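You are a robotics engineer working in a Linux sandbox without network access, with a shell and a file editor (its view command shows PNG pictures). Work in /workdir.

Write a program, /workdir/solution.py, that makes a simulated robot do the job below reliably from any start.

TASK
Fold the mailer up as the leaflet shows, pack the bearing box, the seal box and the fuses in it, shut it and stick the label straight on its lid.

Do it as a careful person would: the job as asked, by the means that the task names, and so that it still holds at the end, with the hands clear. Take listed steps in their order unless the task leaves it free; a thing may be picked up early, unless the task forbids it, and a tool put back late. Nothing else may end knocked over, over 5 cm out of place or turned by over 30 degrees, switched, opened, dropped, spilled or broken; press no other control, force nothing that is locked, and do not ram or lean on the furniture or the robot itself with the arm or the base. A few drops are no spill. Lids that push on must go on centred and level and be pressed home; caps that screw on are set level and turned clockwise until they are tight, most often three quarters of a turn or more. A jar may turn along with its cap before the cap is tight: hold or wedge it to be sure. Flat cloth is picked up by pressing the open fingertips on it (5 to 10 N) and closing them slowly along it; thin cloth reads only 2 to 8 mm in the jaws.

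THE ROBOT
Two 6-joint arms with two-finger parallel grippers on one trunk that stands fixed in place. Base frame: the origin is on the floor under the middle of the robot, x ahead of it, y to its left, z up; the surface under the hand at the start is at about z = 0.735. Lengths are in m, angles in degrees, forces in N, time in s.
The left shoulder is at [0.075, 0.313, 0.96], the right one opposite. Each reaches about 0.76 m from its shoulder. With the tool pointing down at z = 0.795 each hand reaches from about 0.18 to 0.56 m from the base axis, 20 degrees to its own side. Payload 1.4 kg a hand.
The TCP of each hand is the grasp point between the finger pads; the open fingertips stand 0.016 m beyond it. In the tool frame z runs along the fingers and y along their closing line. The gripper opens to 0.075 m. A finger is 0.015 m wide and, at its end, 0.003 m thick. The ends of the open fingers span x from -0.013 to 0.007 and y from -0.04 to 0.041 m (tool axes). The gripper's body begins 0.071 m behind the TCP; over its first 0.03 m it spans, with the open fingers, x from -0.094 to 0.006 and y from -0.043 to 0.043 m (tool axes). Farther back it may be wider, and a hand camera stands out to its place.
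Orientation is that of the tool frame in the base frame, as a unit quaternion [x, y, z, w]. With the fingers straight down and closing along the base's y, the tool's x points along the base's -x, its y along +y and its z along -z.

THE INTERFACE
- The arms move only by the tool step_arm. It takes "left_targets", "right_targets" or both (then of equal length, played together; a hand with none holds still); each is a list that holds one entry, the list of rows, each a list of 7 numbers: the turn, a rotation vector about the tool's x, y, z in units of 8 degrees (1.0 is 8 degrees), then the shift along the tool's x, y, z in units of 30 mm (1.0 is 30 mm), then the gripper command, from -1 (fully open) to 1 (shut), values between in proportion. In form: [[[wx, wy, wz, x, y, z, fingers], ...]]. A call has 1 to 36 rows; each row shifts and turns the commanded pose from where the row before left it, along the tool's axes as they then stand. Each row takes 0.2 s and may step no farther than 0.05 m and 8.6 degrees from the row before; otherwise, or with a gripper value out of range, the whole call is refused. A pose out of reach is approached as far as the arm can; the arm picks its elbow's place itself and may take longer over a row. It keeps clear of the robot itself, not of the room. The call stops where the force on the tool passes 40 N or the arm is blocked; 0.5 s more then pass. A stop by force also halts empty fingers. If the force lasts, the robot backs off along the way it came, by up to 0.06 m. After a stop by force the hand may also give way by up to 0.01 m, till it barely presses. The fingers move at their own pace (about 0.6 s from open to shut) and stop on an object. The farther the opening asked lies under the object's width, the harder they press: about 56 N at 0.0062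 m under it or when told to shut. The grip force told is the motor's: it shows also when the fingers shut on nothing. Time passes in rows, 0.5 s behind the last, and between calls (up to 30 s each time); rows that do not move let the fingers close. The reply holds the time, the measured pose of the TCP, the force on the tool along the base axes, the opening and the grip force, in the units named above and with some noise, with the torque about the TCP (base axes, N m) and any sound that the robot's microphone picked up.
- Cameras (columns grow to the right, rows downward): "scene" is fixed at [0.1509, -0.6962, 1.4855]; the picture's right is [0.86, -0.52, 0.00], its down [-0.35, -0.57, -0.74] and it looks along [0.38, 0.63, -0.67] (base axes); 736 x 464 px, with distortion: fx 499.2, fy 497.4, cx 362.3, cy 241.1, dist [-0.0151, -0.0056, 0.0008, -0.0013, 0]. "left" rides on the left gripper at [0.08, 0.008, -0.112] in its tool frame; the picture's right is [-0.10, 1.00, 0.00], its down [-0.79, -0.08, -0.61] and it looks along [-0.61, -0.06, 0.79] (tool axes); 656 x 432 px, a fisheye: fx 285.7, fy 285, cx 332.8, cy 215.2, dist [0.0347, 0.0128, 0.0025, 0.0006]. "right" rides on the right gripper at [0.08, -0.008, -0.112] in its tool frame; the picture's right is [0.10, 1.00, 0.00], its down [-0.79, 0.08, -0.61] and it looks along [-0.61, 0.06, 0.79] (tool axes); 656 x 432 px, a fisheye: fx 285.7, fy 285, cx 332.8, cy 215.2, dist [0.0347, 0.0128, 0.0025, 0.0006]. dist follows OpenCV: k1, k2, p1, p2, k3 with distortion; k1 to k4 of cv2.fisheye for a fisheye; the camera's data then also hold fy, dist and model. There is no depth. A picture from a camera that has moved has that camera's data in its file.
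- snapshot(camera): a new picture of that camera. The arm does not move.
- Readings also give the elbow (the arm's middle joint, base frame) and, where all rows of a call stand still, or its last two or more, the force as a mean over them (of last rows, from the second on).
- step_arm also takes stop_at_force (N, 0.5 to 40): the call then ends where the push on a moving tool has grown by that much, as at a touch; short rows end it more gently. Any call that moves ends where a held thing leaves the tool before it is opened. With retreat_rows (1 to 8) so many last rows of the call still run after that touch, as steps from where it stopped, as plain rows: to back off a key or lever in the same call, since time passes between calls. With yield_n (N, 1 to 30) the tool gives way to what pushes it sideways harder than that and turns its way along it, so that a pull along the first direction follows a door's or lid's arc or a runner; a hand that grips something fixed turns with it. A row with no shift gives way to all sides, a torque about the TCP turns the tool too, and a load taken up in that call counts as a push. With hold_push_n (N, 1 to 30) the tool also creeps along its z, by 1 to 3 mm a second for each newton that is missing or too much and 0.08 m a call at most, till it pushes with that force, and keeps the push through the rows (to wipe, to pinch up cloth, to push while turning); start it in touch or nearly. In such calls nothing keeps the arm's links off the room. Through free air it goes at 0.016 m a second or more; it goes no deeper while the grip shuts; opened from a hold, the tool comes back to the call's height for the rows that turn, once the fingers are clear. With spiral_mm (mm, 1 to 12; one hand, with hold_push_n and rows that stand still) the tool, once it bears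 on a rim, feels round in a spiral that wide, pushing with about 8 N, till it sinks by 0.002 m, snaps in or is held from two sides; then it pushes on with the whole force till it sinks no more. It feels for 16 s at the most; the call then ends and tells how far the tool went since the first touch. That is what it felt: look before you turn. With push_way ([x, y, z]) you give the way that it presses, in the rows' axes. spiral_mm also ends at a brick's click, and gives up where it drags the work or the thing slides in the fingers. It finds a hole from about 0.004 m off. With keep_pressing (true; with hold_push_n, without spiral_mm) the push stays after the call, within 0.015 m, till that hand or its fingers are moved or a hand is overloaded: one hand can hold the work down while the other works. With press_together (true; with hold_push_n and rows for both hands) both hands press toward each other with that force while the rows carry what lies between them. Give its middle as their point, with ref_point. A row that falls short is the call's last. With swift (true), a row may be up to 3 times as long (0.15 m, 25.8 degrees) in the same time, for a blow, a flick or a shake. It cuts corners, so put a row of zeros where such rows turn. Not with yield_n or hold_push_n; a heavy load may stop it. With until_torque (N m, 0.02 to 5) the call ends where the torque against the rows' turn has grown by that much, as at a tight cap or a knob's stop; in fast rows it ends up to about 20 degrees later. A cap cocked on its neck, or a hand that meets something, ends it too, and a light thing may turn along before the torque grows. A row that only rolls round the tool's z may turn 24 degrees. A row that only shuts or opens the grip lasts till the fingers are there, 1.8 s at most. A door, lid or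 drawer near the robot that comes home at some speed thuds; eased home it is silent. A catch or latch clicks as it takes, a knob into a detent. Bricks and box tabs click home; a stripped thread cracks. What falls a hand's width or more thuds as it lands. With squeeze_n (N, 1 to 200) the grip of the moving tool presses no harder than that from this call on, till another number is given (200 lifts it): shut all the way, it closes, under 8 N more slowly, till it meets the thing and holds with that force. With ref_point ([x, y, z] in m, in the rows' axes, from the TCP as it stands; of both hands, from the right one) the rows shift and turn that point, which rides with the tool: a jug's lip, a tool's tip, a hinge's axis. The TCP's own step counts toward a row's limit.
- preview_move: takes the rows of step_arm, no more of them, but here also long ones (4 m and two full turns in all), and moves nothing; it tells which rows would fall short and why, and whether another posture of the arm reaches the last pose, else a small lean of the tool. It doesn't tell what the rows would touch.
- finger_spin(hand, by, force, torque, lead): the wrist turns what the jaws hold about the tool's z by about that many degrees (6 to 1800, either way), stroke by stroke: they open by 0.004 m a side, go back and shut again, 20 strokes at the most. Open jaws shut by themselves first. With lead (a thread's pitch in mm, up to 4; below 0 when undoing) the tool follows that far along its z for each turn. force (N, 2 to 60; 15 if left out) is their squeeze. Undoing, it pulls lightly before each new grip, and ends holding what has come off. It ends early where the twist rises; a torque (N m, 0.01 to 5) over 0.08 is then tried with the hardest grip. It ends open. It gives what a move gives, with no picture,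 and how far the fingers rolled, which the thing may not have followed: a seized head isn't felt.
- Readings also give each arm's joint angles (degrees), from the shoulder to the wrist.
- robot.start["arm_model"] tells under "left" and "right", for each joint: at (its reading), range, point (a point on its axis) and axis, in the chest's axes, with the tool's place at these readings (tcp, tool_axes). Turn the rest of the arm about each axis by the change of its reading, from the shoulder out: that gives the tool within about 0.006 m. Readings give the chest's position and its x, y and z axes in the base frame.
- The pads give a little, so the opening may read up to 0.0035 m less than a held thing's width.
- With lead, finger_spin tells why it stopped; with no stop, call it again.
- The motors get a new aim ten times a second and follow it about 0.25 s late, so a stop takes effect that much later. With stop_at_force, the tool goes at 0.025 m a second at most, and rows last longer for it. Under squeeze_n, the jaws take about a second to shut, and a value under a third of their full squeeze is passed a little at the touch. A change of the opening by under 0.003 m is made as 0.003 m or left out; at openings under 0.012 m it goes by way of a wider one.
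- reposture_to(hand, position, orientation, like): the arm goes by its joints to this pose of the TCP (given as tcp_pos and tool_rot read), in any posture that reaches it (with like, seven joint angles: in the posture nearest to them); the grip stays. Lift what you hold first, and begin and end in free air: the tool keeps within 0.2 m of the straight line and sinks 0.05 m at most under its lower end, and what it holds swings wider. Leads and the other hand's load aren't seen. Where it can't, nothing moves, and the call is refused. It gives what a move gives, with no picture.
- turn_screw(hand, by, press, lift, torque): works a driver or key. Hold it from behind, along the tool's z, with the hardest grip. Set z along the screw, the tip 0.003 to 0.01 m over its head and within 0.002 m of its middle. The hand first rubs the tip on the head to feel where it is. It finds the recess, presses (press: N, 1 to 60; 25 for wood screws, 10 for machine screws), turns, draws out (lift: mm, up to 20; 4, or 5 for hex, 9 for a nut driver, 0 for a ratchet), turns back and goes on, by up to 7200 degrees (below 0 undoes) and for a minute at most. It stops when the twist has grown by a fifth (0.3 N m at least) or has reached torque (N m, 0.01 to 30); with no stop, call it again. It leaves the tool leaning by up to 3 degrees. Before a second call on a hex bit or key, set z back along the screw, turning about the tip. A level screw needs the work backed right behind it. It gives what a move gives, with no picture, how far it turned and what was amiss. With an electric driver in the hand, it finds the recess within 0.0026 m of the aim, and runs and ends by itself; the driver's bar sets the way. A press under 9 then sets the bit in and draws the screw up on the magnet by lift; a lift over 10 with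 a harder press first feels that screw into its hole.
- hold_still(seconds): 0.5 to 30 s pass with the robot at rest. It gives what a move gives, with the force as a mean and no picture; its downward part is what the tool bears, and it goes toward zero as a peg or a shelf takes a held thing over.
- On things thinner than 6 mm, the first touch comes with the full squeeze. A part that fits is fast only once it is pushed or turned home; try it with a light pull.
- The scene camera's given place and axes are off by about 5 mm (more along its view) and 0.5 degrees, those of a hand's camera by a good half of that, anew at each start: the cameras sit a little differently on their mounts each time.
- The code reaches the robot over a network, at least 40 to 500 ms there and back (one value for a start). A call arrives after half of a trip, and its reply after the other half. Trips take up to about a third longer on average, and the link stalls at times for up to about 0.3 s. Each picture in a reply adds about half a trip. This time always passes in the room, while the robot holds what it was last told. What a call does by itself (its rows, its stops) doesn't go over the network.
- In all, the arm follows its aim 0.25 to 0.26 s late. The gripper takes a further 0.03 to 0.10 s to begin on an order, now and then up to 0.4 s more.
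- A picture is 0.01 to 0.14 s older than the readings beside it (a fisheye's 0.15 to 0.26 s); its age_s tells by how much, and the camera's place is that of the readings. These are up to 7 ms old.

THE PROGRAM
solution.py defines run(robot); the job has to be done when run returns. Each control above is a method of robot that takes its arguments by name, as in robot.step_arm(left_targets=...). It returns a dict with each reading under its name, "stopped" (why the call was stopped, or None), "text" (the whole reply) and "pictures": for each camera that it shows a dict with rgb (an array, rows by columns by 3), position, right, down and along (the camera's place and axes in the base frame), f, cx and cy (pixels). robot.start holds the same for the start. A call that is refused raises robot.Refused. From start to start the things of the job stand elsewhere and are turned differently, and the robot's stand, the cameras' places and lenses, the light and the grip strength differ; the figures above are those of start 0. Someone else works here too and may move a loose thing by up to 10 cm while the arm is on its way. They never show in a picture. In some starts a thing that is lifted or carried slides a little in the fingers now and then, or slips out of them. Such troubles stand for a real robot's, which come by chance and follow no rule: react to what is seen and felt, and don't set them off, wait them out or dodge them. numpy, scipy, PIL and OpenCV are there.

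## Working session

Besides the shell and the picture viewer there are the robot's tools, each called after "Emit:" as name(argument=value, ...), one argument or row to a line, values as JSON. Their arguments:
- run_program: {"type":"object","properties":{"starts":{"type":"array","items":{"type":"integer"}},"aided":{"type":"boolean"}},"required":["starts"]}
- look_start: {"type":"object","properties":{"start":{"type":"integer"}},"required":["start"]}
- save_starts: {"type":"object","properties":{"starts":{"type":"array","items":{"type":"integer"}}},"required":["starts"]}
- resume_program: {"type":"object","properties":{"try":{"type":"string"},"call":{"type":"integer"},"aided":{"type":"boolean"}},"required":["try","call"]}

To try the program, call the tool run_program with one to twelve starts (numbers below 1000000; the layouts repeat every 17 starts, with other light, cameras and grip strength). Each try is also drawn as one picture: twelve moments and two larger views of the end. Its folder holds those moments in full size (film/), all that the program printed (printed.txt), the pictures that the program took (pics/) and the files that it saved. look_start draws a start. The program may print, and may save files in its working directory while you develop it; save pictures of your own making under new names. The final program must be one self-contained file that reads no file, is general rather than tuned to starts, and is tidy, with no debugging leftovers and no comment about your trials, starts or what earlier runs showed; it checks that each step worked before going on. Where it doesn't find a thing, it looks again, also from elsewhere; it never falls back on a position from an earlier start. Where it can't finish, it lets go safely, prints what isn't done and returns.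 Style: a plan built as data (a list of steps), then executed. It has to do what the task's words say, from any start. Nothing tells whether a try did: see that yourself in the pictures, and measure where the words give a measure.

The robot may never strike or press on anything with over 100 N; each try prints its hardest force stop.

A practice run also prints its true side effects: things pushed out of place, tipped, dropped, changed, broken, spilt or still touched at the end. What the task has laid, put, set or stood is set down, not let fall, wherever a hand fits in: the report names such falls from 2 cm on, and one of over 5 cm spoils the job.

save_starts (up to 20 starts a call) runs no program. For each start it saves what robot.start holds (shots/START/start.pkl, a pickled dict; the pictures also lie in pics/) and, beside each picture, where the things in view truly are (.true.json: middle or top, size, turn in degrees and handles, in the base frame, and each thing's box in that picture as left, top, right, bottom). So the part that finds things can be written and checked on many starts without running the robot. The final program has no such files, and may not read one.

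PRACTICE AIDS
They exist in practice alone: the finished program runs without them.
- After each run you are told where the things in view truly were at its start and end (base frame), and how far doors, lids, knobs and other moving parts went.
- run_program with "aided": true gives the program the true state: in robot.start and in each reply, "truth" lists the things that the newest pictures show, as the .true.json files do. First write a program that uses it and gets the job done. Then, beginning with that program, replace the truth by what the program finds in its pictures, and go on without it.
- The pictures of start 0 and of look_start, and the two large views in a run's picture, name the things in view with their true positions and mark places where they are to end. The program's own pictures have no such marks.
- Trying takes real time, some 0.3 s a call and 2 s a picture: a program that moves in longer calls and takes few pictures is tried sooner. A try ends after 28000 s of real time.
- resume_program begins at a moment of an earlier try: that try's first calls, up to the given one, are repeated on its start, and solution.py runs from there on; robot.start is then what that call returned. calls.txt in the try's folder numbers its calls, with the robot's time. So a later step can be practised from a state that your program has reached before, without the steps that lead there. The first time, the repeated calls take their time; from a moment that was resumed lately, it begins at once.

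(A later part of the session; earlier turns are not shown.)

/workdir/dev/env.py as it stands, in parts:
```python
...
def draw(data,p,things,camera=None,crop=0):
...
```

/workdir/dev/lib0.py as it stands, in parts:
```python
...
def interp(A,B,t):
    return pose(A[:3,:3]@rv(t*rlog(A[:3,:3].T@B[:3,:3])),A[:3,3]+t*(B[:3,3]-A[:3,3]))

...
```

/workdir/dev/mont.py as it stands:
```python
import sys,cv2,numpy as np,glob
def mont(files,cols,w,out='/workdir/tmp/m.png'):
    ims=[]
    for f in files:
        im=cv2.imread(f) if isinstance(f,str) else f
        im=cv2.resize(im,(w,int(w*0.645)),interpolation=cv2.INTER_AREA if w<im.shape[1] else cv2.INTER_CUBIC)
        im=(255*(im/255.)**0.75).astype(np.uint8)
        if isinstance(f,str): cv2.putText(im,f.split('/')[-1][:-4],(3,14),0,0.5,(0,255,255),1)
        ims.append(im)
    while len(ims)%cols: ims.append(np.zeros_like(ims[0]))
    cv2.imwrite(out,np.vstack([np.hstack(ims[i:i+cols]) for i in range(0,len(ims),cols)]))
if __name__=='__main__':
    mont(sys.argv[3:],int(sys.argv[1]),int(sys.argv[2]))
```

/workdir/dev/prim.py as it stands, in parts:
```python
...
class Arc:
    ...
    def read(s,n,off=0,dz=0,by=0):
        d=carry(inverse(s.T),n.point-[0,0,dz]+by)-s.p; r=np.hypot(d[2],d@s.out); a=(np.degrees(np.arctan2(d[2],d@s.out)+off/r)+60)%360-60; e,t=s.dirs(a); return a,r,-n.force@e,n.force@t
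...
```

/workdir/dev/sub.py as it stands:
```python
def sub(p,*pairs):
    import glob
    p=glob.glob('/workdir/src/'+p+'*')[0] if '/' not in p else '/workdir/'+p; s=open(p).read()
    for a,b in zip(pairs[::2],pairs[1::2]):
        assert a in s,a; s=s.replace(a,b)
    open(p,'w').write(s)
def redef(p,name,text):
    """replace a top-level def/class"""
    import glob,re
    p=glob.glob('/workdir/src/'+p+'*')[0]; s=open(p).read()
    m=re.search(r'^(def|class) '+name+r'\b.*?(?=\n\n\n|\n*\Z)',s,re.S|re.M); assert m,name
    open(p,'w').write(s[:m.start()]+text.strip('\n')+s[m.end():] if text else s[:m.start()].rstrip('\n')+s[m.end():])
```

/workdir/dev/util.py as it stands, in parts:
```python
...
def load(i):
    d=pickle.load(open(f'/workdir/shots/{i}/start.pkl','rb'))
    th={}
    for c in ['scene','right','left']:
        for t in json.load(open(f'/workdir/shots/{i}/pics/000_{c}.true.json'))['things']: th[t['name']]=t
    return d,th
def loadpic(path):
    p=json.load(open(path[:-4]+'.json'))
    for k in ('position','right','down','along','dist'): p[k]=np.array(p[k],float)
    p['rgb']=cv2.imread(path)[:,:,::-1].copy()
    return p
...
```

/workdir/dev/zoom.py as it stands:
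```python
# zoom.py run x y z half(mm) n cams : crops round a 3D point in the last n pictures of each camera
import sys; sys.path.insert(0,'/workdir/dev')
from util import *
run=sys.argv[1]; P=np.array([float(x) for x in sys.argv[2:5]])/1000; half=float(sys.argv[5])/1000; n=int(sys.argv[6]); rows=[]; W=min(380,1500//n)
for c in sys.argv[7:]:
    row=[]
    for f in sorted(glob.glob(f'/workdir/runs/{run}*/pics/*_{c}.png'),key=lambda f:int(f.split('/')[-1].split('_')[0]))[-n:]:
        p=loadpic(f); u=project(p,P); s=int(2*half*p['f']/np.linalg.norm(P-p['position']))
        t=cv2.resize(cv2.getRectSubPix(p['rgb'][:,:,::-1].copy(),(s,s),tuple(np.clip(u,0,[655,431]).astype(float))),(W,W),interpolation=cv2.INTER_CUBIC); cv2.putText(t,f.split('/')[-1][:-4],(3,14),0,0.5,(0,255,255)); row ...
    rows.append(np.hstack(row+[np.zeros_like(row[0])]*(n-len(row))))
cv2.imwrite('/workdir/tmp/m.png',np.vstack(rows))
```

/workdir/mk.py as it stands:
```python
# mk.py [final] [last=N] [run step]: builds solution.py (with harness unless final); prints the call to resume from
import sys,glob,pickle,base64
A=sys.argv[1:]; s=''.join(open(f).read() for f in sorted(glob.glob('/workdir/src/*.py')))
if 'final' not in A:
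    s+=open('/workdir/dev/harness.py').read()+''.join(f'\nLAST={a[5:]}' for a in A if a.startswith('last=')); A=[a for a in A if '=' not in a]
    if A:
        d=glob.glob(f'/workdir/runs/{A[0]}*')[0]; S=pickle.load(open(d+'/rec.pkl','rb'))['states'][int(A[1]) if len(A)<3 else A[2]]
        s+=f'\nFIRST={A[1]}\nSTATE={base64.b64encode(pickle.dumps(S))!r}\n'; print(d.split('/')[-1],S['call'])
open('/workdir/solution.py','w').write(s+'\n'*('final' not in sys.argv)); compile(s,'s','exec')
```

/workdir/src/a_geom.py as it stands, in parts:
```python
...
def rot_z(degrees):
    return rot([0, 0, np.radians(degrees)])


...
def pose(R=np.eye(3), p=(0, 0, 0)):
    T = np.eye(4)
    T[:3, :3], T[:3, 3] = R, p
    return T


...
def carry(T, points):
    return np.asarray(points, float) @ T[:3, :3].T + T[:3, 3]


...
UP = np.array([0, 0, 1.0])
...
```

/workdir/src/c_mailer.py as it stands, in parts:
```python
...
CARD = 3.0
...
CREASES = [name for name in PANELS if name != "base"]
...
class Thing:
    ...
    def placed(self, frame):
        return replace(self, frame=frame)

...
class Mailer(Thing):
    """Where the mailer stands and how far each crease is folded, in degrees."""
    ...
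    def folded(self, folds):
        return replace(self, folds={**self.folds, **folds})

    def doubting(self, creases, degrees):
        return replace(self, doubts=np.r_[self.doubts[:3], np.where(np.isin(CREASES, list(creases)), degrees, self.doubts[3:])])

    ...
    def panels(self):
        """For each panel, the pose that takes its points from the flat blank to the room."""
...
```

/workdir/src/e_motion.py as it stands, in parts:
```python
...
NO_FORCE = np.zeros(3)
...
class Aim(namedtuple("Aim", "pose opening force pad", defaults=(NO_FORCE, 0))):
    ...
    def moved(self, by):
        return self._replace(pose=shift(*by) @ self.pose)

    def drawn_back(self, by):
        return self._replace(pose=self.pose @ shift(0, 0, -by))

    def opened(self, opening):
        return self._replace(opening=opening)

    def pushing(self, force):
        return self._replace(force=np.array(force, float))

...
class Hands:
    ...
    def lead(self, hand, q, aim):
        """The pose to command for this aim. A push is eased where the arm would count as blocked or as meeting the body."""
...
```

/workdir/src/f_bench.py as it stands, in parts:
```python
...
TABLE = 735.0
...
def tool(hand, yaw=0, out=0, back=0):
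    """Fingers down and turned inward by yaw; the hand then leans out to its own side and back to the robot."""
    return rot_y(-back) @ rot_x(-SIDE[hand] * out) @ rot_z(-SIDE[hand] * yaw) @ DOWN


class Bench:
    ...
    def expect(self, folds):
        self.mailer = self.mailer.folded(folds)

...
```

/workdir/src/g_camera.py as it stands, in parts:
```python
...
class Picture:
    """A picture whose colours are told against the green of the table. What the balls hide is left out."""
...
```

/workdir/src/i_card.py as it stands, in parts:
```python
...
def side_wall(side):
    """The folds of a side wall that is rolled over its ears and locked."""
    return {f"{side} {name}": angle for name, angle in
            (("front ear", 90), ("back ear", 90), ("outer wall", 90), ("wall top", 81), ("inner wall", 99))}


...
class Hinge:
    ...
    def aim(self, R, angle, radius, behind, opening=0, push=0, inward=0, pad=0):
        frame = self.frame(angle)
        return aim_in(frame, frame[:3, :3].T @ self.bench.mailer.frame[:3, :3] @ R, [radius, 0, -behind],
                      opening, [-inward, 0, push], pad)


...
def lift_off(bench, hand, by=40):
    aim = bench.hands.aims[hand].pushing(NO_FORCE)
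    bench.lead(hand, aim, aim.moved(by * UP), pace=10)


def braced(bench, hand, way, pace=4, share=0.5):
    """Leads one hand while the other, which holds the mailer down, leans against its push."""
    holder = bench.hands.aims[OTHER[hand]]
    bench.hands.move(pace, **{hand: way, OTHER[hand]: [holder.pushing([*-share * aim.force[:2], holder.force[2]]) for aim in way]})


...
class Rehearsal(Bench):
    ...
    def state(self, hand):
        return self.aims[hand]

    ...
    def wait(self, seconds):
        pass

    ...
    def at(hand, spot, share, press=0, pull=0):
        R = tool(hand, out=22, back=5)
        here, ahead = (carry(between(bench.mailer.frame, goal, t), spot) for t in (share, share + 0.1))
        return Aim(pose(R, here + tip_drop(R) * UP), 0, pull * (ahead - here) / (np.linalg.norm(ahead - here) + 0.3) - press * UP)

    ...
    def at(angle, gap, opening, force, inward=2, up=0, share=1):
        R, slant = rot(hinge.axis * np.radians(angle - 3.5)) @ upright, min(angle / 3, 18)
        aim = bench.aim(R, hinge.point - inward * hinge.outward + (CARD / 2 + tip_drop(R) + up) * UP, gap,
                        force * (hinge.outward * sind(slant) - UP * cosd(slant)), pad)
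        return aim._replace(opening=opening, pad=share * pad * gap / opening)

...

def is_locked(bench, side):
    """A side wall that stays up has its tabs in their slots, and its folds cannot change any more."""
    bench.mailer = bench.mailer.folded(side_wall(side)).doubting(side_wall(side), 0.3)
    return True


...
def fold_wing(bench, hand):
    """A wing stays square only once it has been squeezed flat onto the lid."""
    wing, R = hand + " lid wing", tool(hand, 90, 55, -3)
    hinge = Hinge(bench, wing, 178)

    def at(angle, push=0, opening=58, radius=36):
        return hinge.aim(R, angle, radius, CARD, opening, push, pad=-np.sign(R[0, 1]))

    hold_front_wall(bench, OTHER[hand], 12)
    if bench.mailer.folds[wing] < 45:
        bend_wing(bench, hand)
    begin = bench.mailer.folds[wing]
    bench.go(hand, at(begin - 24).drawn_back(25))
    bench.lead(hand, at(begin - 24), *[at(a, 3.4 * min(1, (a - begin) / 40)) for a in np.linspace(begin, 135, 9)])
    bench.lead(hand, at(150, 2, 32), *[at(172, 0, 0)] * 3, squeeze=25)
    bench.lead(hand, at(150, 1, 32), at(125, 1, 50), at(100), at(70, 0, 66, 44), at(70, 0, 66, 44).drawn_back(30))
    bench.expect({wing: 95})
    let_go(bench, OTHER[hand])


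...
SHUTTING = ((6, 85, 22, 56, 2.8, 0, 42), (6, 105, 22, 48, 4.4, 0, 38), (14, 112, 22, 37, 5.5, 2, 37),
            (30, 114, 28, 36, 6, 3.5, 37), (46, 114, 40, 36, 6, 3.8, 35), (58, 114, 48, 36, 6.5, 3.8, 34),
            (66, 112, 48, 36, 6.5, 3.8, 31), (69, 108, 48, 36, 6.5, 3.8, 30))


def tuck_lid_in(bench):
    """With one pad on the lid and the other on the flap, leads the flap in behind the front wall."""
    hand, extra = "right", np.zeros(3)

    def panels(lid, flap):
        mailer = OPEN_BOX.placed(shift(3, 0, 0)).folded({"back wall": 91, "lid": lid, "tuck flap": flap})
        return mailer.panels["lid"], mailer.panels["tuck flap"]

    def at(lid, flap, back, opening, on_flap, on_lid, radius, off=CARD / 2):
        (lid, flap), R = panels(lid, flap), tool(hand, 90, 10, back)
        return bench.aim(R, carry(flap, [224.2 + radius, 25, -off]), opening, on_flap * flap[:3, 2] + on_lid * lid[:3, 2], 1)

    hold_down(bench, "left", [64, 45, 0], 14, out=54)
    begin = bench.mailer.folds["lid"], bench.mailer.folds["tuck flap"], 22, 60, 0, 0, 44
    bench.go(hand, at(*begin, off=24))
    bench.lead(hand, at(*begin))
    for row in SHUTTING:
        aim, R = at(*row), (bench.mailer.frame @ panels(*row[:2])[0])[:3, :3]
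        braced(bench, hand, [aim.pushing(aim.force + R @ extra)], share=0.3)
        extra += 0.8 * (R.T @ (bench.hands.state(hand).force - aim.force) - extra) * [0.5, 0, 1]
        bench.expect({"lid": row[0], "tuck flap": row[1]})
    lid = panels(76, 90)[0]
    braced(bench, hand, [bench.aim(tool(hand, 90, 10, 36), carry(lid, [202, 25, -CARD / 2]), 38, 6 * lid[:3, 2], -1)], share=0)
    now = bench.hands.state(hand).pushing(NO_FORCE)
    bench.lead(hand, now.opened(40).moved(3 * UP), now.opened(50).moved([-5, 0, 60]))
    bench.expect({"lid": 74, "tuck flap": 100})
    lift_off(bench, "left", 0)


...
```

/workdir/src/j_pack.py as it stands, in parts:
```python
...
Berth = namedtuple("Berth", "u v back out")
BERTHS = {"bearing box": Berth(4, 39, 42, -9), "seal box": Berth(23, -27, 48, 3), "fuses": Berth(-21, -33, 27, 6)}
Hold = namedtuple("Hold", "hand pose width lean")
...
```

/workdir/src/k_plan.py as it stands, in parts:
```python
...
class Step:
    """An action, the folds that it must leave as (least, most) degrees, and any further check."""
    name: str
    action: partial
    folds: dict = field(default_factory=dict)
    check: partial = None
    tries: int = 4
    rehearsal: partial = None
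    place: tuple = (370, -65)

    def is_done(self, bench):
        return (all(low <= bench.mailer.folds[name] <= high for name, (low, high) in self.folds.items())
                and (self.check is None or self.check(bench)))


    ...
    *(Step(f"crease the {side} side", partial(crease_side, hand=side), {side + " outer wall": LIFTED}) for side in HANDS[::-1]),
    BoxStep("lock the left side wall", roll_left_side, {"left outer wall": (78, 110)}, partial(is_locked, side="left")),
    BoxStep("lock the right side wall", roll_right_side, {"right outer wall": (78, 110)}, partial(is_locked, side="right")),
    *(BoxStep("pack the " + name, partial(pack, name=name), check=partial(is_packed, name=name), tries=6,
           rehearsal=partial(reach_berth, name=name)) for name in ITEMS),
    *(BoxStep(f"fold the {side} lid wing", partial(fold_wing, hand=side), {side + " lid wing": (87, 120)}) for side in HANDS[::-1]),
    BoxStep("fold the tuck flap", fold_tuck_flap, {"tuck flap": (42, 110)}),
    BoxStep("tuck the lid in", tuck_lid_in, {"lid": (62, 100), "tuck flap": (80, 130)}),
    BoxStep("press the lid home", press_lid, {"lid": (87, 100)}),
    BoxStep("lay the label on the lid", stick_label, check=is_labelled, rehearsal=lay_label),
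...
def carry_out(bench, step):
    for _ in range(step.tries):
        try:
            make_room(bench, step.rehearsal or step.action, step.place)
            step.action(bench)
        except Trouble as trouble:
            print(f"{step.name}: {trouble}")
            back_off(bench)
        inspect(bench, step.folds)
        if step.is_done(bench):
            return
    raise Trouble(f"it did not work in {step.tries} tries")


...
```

```bash
cd /workdir
cat > tmp/p.py <<'E'
import sys; sys.path.insert(0,'dev')
from sub import *
sub('i_','''    lid = panels(76, 90)[0]
    braced(bench, hand, [bench.aim(tool(hand, 90, 10, 36), carry(lid, [202, 25, -CARD / 2]), 38, 6 * lid[:3, 2], -1)], share=0)
    now = bench.hands.state(hand).pushing(NO_FORCE)
    bench.lead(hand, now.opened(40).moved(3 * UP), now.opened(50).moved([-5, 0, 60]))
    bench.expect({"lid": 74, "tuck flap": 100})
''','''    for angle, back, opening, push in ((76, 36, 38, 6), (79, 33, 56, 6), (92, 30, 56, 8), (92, 30, 56, 8)):
        lid = panels(angle, 90)[0]
        bench.lead(hand, bench.aim(tool(hand, 90, 10, back), carry(lid, [202, 25, -CARD / 2]), opening, push * lid[:3, 2], -1), pace=4)
    bench.expect({"lid": 91, "tuck flap": 89})
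    lift_off(bench, hand, 70)
''','''    bench.lead(hand, at(150, 2, 32), *[at(172, 0, 0)] * 3, squeeze=25)
    bench.lead(hand, at(150, 1, 32), at(125, 1, 50), at(100), at(70, 0, 66, 44), at(70, 0, 66, 44).drawn_back(30))
''','''    for _ in range(3 if hand == "right" else 1):
        bench.lead(hand, at(150, 2, 32), *[at(172, 0, 0)] * 3, squeeze=25 if hand == "right" else 50)
        if hand == "left": bench.hands.wait(10)
        bench.lead(hand, at(150, 1, 32), at(125, 1, 50), at(100), at(70, 0, 66, 44))
        if hand == "right" and _ < 2: bench.lead(hand, at(100, 1), at(120, 3), at(135, 3.4))
    bench.lead(hand, at(70, 0, 66, 44).drawn_back(30))
''')
E
python tmp/p.py; python mk.py 062 15
```

```text
062_start0 340
```

Emit:
resume_program(
  try="062_start0",
  call=340,
  aided=true,
)

```text
start 0: the program ran to its end; ended at 1095 s after 120 calls; force stops 0; side effects: none; picture: runs/063_start0/film.png
truly, at the start (base frame, m): mailer middle [0.364, -0.08, 0.736], turned -92.0 degrees; bearing box middle [0.63, 0.273, 0.753], turned 65.0 degrees; mailer inside top [0.368, -0.08, 0.738], turned -92.0 degrees; seal box middle [0.562, 0.324, 0.758], turned 54.0 degrees; fuses middle [0.493, 0.375, 0.755], turned 64.0 degrees; label middle [0.409, -0.417, 0.81], turned -79.0 degrees; mailer front wall middle [0.279, -0.077, 0.736], turned to 0.0 degrees (shut 90.0, open 0.0); mailer right front ear middle [0.276, -0.192, 0.736], turned to -0.0 degrees (shut 90.0, open 0.0); mailer right outer wall middle [0.36, -0.202, 0.736], turned to -0.0 degrees (shut 90.0, open 0.0); mailer right wall top middle [0.358, -0.235, 0.736], turned to 0.0 degrees (shut 90.0, open 0.0); mailer back wall middle [0.449, -0.083, 0.736], turned to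 -0.0 degrees (shut 90.0, open 0.0); mailer right inner wall middle [0.357, -0.267, 0.736], turned to 0.0 degrees (shut 90.0, open 0.0); mailer right back ear middle [0.444, -0.198, 0.736], turned to 0.0 degrees (shut 90.0, open 0.0); mailer left front ear middle [0.283, 0.038, 0.736], turned to -0.0 degrees (shut 90.0, open 0.0); mailer left outer wall middle [0.368, 0.042, 0.736], turned to -0.0 degrees (shut 90.0, open 0.0); mailer left wall top middle [0.369, 0.075, 0.736], turned to 0.0 degrees (shut 90.0, open 0.0)
truly, at the end (base frame, m): mailer middle [0.399, -0.037, 0.736], turned -90.0 degrees; bearing box middle [0.399, 0.0, 0.747], turned 89.0 degrees; fuses middle [0.373, -0.069, 0.749], turned 88.0 degrees; label middle [0.409, -0.417, 0.81], turned -79.0 degrees; label feeder middle [0.451, -0.409, 0.772], turned -79.0 degrees; mailer left wall top middle [0.399, 0.053, 0.795], turned to 80.3 degrees (shut 90.0, open 0.0); mailer right wall top middle [0.398, -0.128, 0.795], turned to 83.1 degrees (shut 90.0, open 0.0); mailer left outer wall middle [0.399, 0.056, 0.766], turned to 89.6 degrees (shut 90.0, open 0.0); mailer right outer wall middle [0.398, -0.131, 0.766], turned to 89.6 degrees (shut 90.0, open 0.0); mailer left lid wing middle [0.397, 0.038, 0.784], turned to 108.9 degrees (shut 90.0, open 0.0); mailer right lid wing middle [0.396, -0.116, 0.783], turned to 98.2 degrees (shut 90.0, open 0.0); spares board middle [0.562, 0.324, 0.739], turned 61.0 degrees; mailer lid middle [0.4, -0.037, 0.803], turned to 80.1 degrees (shut 90.0, open 0.0); mailer tuck flap middle [0.346, -0.037, 0.786], turned to 97.5 degrees (shut 90.0, open 0.0); mailer front wall middle [0.342, -0.037, 0.765], turned to 89.0 degrees (shut 90.0, open 0.0)
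truly, parts that move: mailer front wall turns from 90 (shut) to 0 (open) degrees: 0 at the start, 0 to 91 on the way, 89 at the end; mailer right front ear turns from 90 (shut) to 0 (open) degrees: -0 at the start, -0 to 89.5 on the way, 89.5 at the end; mailer right outer wall turns from 90 (shut) to 0 (open) degrees: -0 at the start, -0 to 89.6 on the way, 89.6 at the end; mailer right wall top turns from 90 (shut) to 0 (open) degrees: 0 at the start, 0 to 83.1 on the way, 83.1 at the end; mailer back wall turns from 90 (shut) to 0 (open) degrees: -0 at the start, -0 to 91.3 on the way, 91.1 at the end; mailer right inner wall turns from 90 (shut) to 0 (open) degrees: 0 at the start, 0 to 96.2 on the way, 96.1 at the end; mailer right back ear turns from 90 (shut) to 0 (open) degrees: 0 at the start, 0 to 89.5 on the way, 89.5 at the end; mailer left front ear turns from 90 (shut) to 0 (open) degrees: -0 at the start, -0 to 89.5 on the way, 89.5 at the end
reached 19 cpu 8
```

```bash
cd /workdir && ./lg 063 | cut -c1-1500; for s in 15 16; do ./lg 063 $s | grep -o "w[0-9.]* fold_wing.*" | tr '\n' ' '; done;  ./lg 063 18 | sed 's/ [lr]lw=[^ ]*//g; s/tuck_lid_in//' | sed -n 13,22p
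```

```text
== 063_start0
 insp[367] M-3,-1,0 #15[367] @404,-35,-1 rlw=98 glance[373] rlw=98(93) insp[389] M-3,-1,0 llw=103(111) #16[389] @403,-35,-1 llw=103 glance[391] llw=103(110) glance[395] llw=103(115) insp[405] M-3,-1,1 llw=103(115) #17[405] @402,-36,-1 tf=50 insp[428] rlw=98(88) llw=103(116) tf=102(90) #18[428] @401,-37,-1 l=70 tf=102 glance[430] rlw=98(88) llw=103(116) tf=102(89) insp[436] rlw=98(78) llw=104(120) fw=89(108) tf=98(91) glance[438] rlw=98(79) llw=104(120) fw=89(109) tf=98(89) insp[444] rlw=98(70) llw=106(124) fw=89(127) tf=98(91) glance[446] rlw=98(70) llw=106(123) fw=89(128) tf=98(89) insp[452] rlw=98(63) llw=107(128) fw=89(148) tf=98(90) glance[454] rlw=98(59) llw=107(128) fw=89(149) tf=98(89) insp[460] rlw=98(56) llw=109(129) fw=89(157) tf=98(90) # STOPPED it did not work in 4 tries 

w58.3 fold_wing M-3,-2,-1 rlw=148(56) w7.6 fold_wing M-3,-2,-1 rlw=172(56) w64.8 fold_wing M-3,-2,-1 rlw=91(56) w58.0 fold_wing M-3,-2,-1 rlw=155(56) w7.6 fold_wing M-3,-2,-1 rlw=172(56) w67.0 fold_wing M-3,-2,-1 rlw=95(56) w58.0 fold_wing M-3,-2,-1 rlw=154(56) w7.6 fold_wing M-3,-2,-1 rlw=172(56) w64.8 fold_wing M-3,-2,-1 rlw=98(56) w64.8 fold_wing M-3,-2,-1 rlw=98(56) w58.3 fold_wing llw=147(56) w7.2 fold_wing llw=172(56) w66.6 fold_wing llw=103(56) w66.6 fold_wing rlw=98(93) llw=103(56)   [417] r-44,23,74 d5,-2,7 F3,0,-3 w36.4 l63,41,1 d-1,-4,1 F-2,2,-14 w0.0 
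  [418] r-25,24,87 d1,-1,5 F-1,0,-6 w38.5  l=74(69) tf=101(108)
  [419] r-20,23,95 d8,-2,17 F0,1,-9 w55.1  M-2,-1,1 t7 tf=101(108)
  [420] r-11,23,96 d18,-2,38 F2,2,-14 w54.7  tf=102(108)
  [421] r-11,23,96 d18,-2,38 F2,2,-14 w54.7  tf=102(108)
  [422] r-26,21,130 d3,-4,2 F-2,0,3 w55.8 lift_off M-3,-2,1 l=70(91) tf=102(89)
  [423] l65,41,3 d1,-4,3 F0,1,-0 w0.0 lift_off M-3,-2,1 l=70(91) tf=102(89)
  [424] r-20,-268,177 d1,-2,2 F0,1,-3 w0.0 go M-3,-2,1 l=70(91) tf=102(89)
  [425] l-28,262,172 d0,-2,-3 F-1,2,3 w0.0 go M-3,-2,1
insp[428] tf=102(90)
```

```bash
cd /workdir && cat > dev/looks.py <<'E'
# offline replay of recorded looks
exec(open('/workdir/dev/env.py').read())
def short(n): return ''.join(w[0] for w in n.split())
def rec(run):
    d=glob.glob(f'/workdir/runs/{run}*')[0]; R=pickle.load(open(d+'/rec.pkl','rb')); fs=sorted(glob.glob(d+'/pics/*.png'),key=lambda f:int(f.split('/')[-1].split('_')[0]))
    fs=[f for f in fs if not f.split('/')[-1].startswith('000')][-len(R['pics']):]
    for p,f in zip(R['pics'],fs): p['file']=f; assert p['name'] in f,(p['name'],f)
    return R
def pics_of(R,l):
    P=[p for p in R['pics'] if l['call']<p['call']<=l['end']]; D=[loadpic(p['file']) for p in P]
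    return D,[Picture(d,p['camera'],np.float64(p['balls'])) for d,p in zip(D,P)]
def mailer_of(l): return Mailer(**l['mailer'][1])
def true_mailer(l):
    m=mailer_of(l); t=l['truth']
    if 'mailer' in t: m=m.placed(pose(rot_z(t['mailer']['yaw']+90),[*1000*np.array(t['mailer']['centre'][:2]),TABLE]))
    return m.folded({k[7:]:v['now'] for k,v in t.items() if k[7:] in CREASES})
def sheet(D,P,things,crop=1.1,w=500):
    return np.hstack([cv2.resize(draw(d,p,things,crop=crop),(w,int(w*.645)),interpolation=cv2.INTER_AREA) for d,p in zip(D,P)])
if __name__=='__main__' and len(sys.argv)>2:
    R=rec(sys.argv[1]); rows=[]
    for c in sys.argv[2:]:
        l=[l for l in R['looks'] if l['end']==int(c)][0]; D,P=pics_of(R,l); r=sheet(D[:3],P[:3],[true_mailer(l)]); rows.append(np.pad(r,((0,0),(0,1500-r.shape[1]),(0,0))))
    cv2.imwrite('/workdir/tmp/m.png',np.vstack(rows))
E
python dev/looks.py 063 405 436
```

```text
(no output)
```

View /workdir/tmp/m.png

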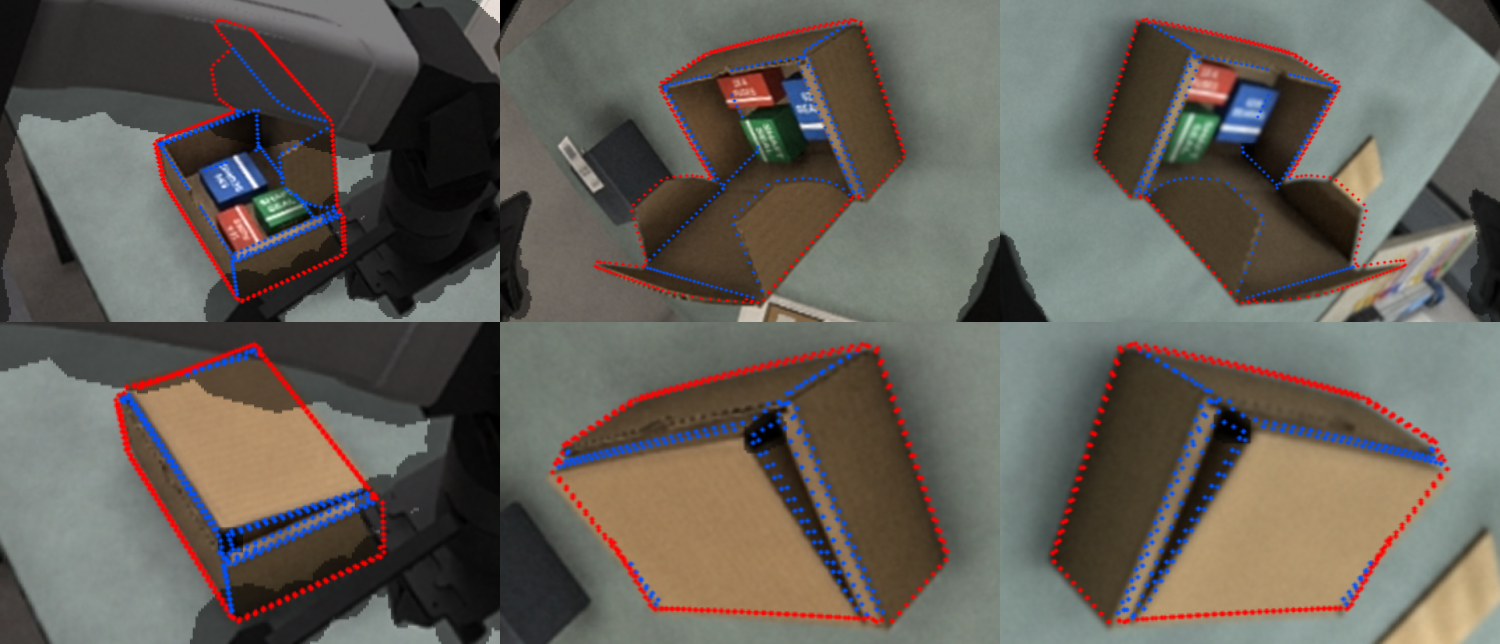

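```bash
cd /workdir
cat > tmp/p.py <<'E'
import sys; sys.path.insert(0,'dev')
from sub import *
sub('i_','''    for _ in range(3 if hand == "right" else 1):
        bench.lead(hand, at(150, 2, 32), *[at(172, 0, 0)] * 3, squeeze=25 if hand == "right" else 50)
        if hand == "left": bench.hands.wait(10)
        bench.lead(hand, at(150, 1, 32), at(125, 1, 50), at(100), at(70, 0, 66, 44))
        if hand == "right" and _ < 2: bench.lead(hand, at(100, 1), at(120, 3), at(135, 3.4))
    bench.lead(hand, at(70, 0, 66, 44).drawn_back(30))
''','''    bench.lead(hand, at(150, 2, 32), *[at(172, 0, 0)] * 13, squeeze=25)
    bench.lead(hand, at(150, 1, 32), at(125, 1, 50), at(100), at(70, 0, 66, 44), at(70, 0, 66, 44).drawn_back(30))
''','((76, 36, 38, 6), (79, 33, 56, 6), (92, 30, 56, 8), (92, 30, 56, 8))','((72, 36, 38, 6), (72, 31, 44, 5), (73, 31, 58, 5), (92, 30, 58, 8), (92, 30, 58, 8))')
redef('i_','is_locked','')
sub('k_','''    """An action, the folds that it must leave as (least, most) degrees, and any further check."""''','''    """An action, the folds that it must leave as (least, most) degrees, any further check, and the folds that it fixes for good."""''',
'''    tries: int = 4
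''','''    fixes: dict = field(default_factory=dict)
    tries: int = 4
''','partial(is_locked, side="left")','fixes=side_wall("left")',' partial(is_locked, side="right")','\n            fixes={**side_wall("right"), "front wall": 89, "back wall": 89.5}',
'{side + " lid wing": (87, 120)})','{side + " lid wing": (85, 125)},\n              fixes={side + " lid wing": 95})',
'{"lid": (62, 100), "tuck flap": (80, 130)}),','{"lid": (62, 100), "tuck flap": (80, 130)}, fixes={"tuck flap": 90, "back wall": 91}),',
'''        if step.is_done(bench):
''','''        if step.is_done(bench):
            bench.mailer = bench.mailer.folded(step.fixes).doubting(step.fixes, 0.3)
''')
sub('j_','Berth(4, 39,','Berth(4, 37,')
E
python tmp/p.py; python mk.py 062 15
```

```text
062_start0 340
```

Emit:
resume_program(
  try="062_start0",
  call=340,
  aided=true,
)

```text
start 0: the program ran to its end; ended at 1257 s after 163 calls; force stops 3, the hardest at 42 N; side effects: none; picture: runs/064_start0/film.png
truly, at the start (base frame, m): mailer middle [0.364, -0.08, 0.736], turned -92.0 degrees; bearing box middle [0.63, 0.273, 0.753], turned 65.0 degrees; mailer inside top [0.368, -0.08, 0.738], turned -92.0 degrees; seal box middle [0.562, 0.324, 0.758], turned 54.0 degrees; fuses middle [0.493, 0.375, 0.755], turned 64.0 degrees; label middle [0.409, -0.417, 0.81], turned -79.0 degrees; mailer front wall middle [0.279, -0.077, 0.736], turned to 0.0 degrees (shut 90.0, open 0.0); mailer right front ear middle [0.276, -0.192, 0.736], turned to -0.0 degrees (shut 90.0, open 0.0); mailer right outer wall middle [0.36, -0.202, 0.736], turned to -0.0 degrees (shut 90.0, open 0.0); mailer right wall top middle [0.358, -0.235, 0.736], turned to 0.0 degrees (shut 90.0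, open 0.0); mailer back wall middle [0.449, -0.083, 0.736], turned to -0.0 degrees (shut 90.0, open 0.0); mailer right inner wall middle [0.357, -0.267, 0.736], turned to 0.0 degrees (shut 90.0, open 0.0); mailer right back ear middle [0.444, -0.198, 0.736], turned to 0.0 degrees (shut 90.0, open 0.0); mailer left front ear middle [0.283, 0.038, 0.736], turned to -0.0 degrees (shut 90.0, open 0.0); mailer left outer wall middle [0.368, 0.042, 0.736], turned to -0.0 degrees (shut 90.0, open 0.0); mailer left wall top middle [0.369, 0.075, 0.736], turned to 0.0 degrees (shut 90.0, open 0.0)
truly, at the end (base frame, m): label middle [0.395, -0.06, 0.794], turned -86.0 degrees; label feeder middle [0.451, -0.409, 0.772], turned -79.0 degrees; mailer right wall top middle [0.408, -0.124, 0.795], turned to 83.2 degrees (shut 90.0, open 0.0); mailer left wall top middle [0.388, 0.055, 0.795], turned to 80.3 degrees (shut 90.0, open 0.0); mailer right outer wall middle [0.408, -0.128, 0.766], turned to 89.6 degrees (shut 90.0, open 0.0); mailer right inner wall middle [0.407, -0.121, 0.767], turned to 96.1 degrees (shut 90.0, open 0.0); mailer right lid wing middle [0.407, -0.112, 0.771], turned to 100.6 degrees (shut 90.0, open 0.0); mailer left outer wall middle [0.388, 0.058, 0.766], turned to 89.6 degrees (shut 90.0, open 0.0); mailer left inner wall middle [0.389, 0.051, 0.767], turned to 98.9 degrees (shut 90.0, open 0.0); spares board middle [0.562, 0.324, 0.739], turned 61.0 degrees; mailer lid middle [0.399, -0.035, 0.792], turned to 91.4 degrees (shut 90.0, open 0.0); mailer front wall middle [0.342, -0.041, 0.765], turned to 89.4 degrees (shut 90.0, open 0.0); mailer tuck flap middle [0.345, -0.041, 0.764], turned to 88.2 degrees (shut 90.0, open 0.0); mailer back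 wall middle [0.454, -0.029, 0.766], turned to 91.0 degrees (shut 90.0, open 0.0)
truly, parts that move: mailer front wall turns from 90 (shut) to 0 (open) degrees: 0 at the start, 0 to 90.8 on the way, 89.4 at the end; mailer right front ear turns from 90 (shut) to 0 (open) degrees: -0 at the start, -0 to 89.5 on the way, 89.5 at the end; mailer right outer wall turns from 90 (shut) to 0 (open) degrees: -0 at the start, -0 to 89.6 on the way, 89.6 at the end; mailer right wall top turns from 90 (shut) to 0 (open) degrees: 0 at the start, 0 to 83.2 on the way, 83.2 at the end; mailer back wall turns from 90 (shut) to 0 (open) degrees: -0 at the start, -0 to 91.3 on the way, 91 at the end; mailer right inner wall turns from 90 (shut) to 0 (open) degrees: 0 at the start, 0 to 96.2 on the way, 96.1 at the end; mailer right back ear turns from 90 (shut) to 0 (open) degrees: 0 at the start, 0 to 89.5 on the way, 89.5 at the end; mailer left front ear turns from 90 (shut) to 0 (open) degrees: -0 at the start, -0 to 89.5 on the way, 89.5 at the end
reached all cpu 14
```

```bash
cd /workdir && ./lg 064 | cut -c1-1500; ./lg 064 18 | sed 's/ [lr]lw=[^ ]*//g; s/tuck_lid_in//' | sed -n 13,20p
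```

```text
== 064_start0
 insp[360] M-3,-1,-0 rlw=81(77) insp[374] M-3,-1,-0 #15[374] @405,-35,-1 rlw=101 glance[376] rlw=101(95) glance[380] rlw=101(95) insp[394] M-3,-1,-0 rlw=101(95) llw=96(103) #16[394] @404,-35,-1 llw=96 glance[400] rlw=101(95) insp[410] rlw=101(95) #17[410] @403,-36,-1 tf=51 insp[434] rlw=101(95) l=92(99) tf=88(74) >>[437] stopped in row 21 (right hand): the force on the tool passed its limit at 40 N (the readings are from after the stop); the command tuck the lid in: stopped in row 21 (right hand): the force on the tool passed its limit at 40 N (the readings are from after the stop); the commanded pose is now the measured one insp[444] rlw=101(95) l=91(101) tf=88(74) >>[448] stopped in row 5 (right hand): the force on the tool passed its limit at 42 N (the readings are from after the stop); the commande tuck the lid in: stopped in row 5 (right hand): the force on the tool passed its limit at 42 N (the readings are from after the stop); the commanded pose is now the measured one insp[455] rlw=101(95) l=92(98) tf=88(78) >>[459] stopped in row 5 (right hand): the force on the tool passed its limit at 40 N (the readings are from after the stop); the commande tuck the lid in: stopped in row 5 (right hand): the force on the tool passed its limit at 40 N (the readings are from after the stop); the commanded pose is now the measured one insp[466] rlw=101(95) #18[466] @400,-34,6 l=92 tf=88 glance[468] rlw=101(95) insp[474] rlw=101(95) #19[474] @401,-34,6 l=92 saw[476] l:3,0,0,-0 glance

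  [422] r-44,25,75 d5,0,8 F5,0,-3 w36.4 l63,42,0 d-1,-3,0 F-2,1,-14 w0.0 
  [423] r-43,22,75 d-18,-3,-13 F1,0,-4 w39.2  M-9,-3,2 l=82(69) tf=97(108)
  [424] r-43,19,74 d-19,-6,-14 F1,0,-2 w44.3  M-10,-3,2 l=82(69) tf=97(108)
  [425] r-40,18,73 d-15,-7,-14 F0,0,-2 w58.7  M-10,-3,2 l=83(69) tf=96(108)
  [426] r-40,17,59 d-11,-8,1 F4,1,-9 w58.7  M-10,-3,2 l=92(69) tf=88(108)
  [427] r-40,17,59 d-11,-8,1 F4,1,-9 w58.7  M-10,-3,2 l=92(69) tf=88(108)
  [428] r-33,27,132 d-4,2,4 F2,0,-1 w58.3 lift_off M-9,-3,2
  [429] l62,42,2 d-2,-3,2 F0,0,-1 w0.0 lift_off M-9,-3,2
```

```bash
cd /workdir && ./lg 064 | cut -c1480-2500; ./lg 064 15 | sed -n 7,13p;  ./lg 064 18 | sed 's/ [lr]lw=[^ ]*//g; s/tuck_lid_in//; s/ l6.*w0.0//' | sed -n 6,13p; python dev/zoom.py 064 400 -35 790 130 1 scene left right; python - <<'E'
import cv2,numpy as np
im=cv2.imread('/workdir/tmp/m.png'); cv2.imwrite('/workdir/tmp/m.png',np.hstack(np.split(im,3)))
E
```

```text
76] l:3,0,0,-0 glance[482] rlw=101(95) insp[493] rlw=101(95) low=90(94) #20[493] @400,-35,6 l@-7,-25,58,-2 t2 glance[495] rlw=101(95) insp[503] rlw=101(95) low=90(94) #21[503] @399,-34,6 l=91 l@-7,-25,58,-2 t2 

  [348] r31,-80,132 d3,-6,1 F-2,1,2 w2.2 bend_wing rlw=104(1)
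  [349] r34,-101,132 d2,-2,1 F-1,-1,1 w2.2 bend_wing rlw=55(1)
  [350] r12,-114,171 d0,-1,1 F2,1,-3 w20.5 let_go
  [351] r43,-133,141 d1,2,3 F0,0,-1 w58.3 go
  [352] r40,-54,129 d10,5,6 F1,2,-1 w58.3 fold_wing rlw=148(56) l=-5(-1)
  [353] r50,-48,125 d0,-1,1 F-1,0,0 w7.6 fold_wing rlw=172(56)
  [354] r17,-122,144 d-2,3,3 F0,-1,-0 w67.3 fold_wing rlw=81(56)
  [415] r3,26,174 d0,1,4 F0,0,-3 w56.9  l=10(-0) tf=79(50)
  [416] r13,26,160 d4,1,3 F2,0,-5 w46.8  tf=108(85)
  [417] r5,26,152 d7,1,7 F2,0,-7 w36.4  l=12(6) tf=115(105)
  [418] r-28,25,120 d-6,0,-5 F3,0,-5 w36.7  l=35(14)
  [419] r-35,25,105 d1,0,3 F3,0,-3 w36.4  l=43(30)
  [420] r-41,25,89 d2,0,6 F6,1,-4 w36.7  l=53(46)
  [421] r-42,25,80 d4,0,9 F6,0,-3 w36.7 
  [422] r-44,25,75 d5,0,8 F5,0,-3 w36.4 
```

View /workdir/tmp/m.png

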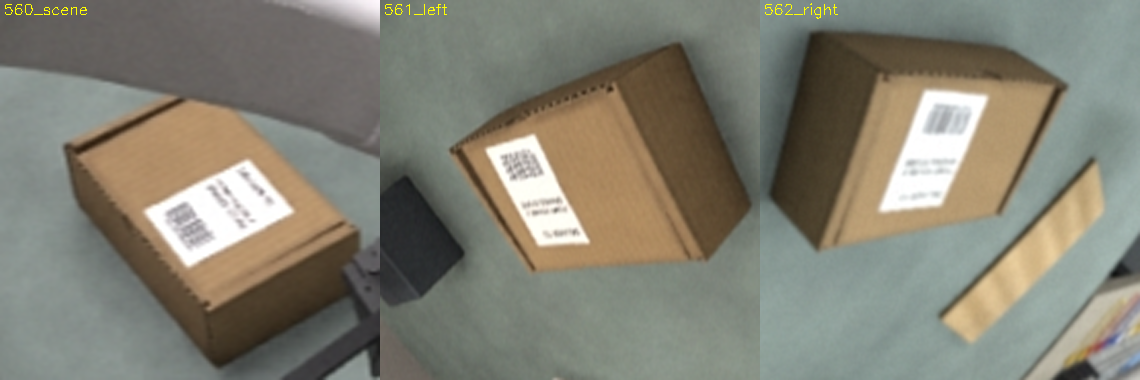

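```bash
cd /workdir
cat > tmp/p.py <<'E'
import sys; sys.path.insert(0,'dev')
from sub import *
sub('i_','''    bench.lead(hand, at(150, 2, 32), *[at(172, 0, 0)] * 13, squeeze=25)
    bench.lead(hand, at(150, 1, 32), at(125, 1, 50), at(100), at(70, 0, 66, 44), at(70, 0, 66, 44).drawn_back(30))
''','''    bench.lead(hand, at(150, 2, 32), *[at(172, 0, 0)] * 10, squeeze=25)
    bench.lead(hand, at(150, 1, 32), at(125, 1, 50), at(90))
    bench.lead(hand, at(108, 0.6), at(85), pace=2)
    bench.lead(hand, at(70, 0, 66, 44), at(70, 0, 66, 44).drawn_back(30))
''','''(66, 112, 48, 36, 6.5, 3.8, 31), (69, 108, 48, 36, 6.5, 3.8, 30))''','''(66, 112, 48, 36, 6.5, 3.8, 31), (70, 108, 48, 36, 6.5, 4.3, 30), (73, 105, 45, 36, 6, 5, 27))''',
'''    begin = bench.mailer.folds["lid"], bench.mailer.folds["tuck flap"], 22, 60, 0, 0, 44
''','''    ajar = bench.mailer.folds["lid"]
    begin = ajar, bench.mailer.folds["tuck flap"], np.interp(ajar, [14, 58], [22, 48]), 60, 0, 0, 44
''','''    for row in SHUTTING:
''','''    for row in np.maximum(SHUTTING, [*begin[:3], 0, 0, 0, 0]):
''','((72, 36, 38, 6), (72, 31, 44, 5), (73, 31, 58, 5), (92, 30, 58, 8), (92, 30, 58, 8))','((75, 34, 38, 5), (78, 30, 58, 5), (92, 30, 58, 8))')
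sub('k_','{"lid": (62, 100), "tuck flap": (80, 130)}, ','{"lid": (70, 110)}, ','(87, 100)','(87, 110)')
E
python tmp/p.py; python mk.py
```

```text
(no output)
```

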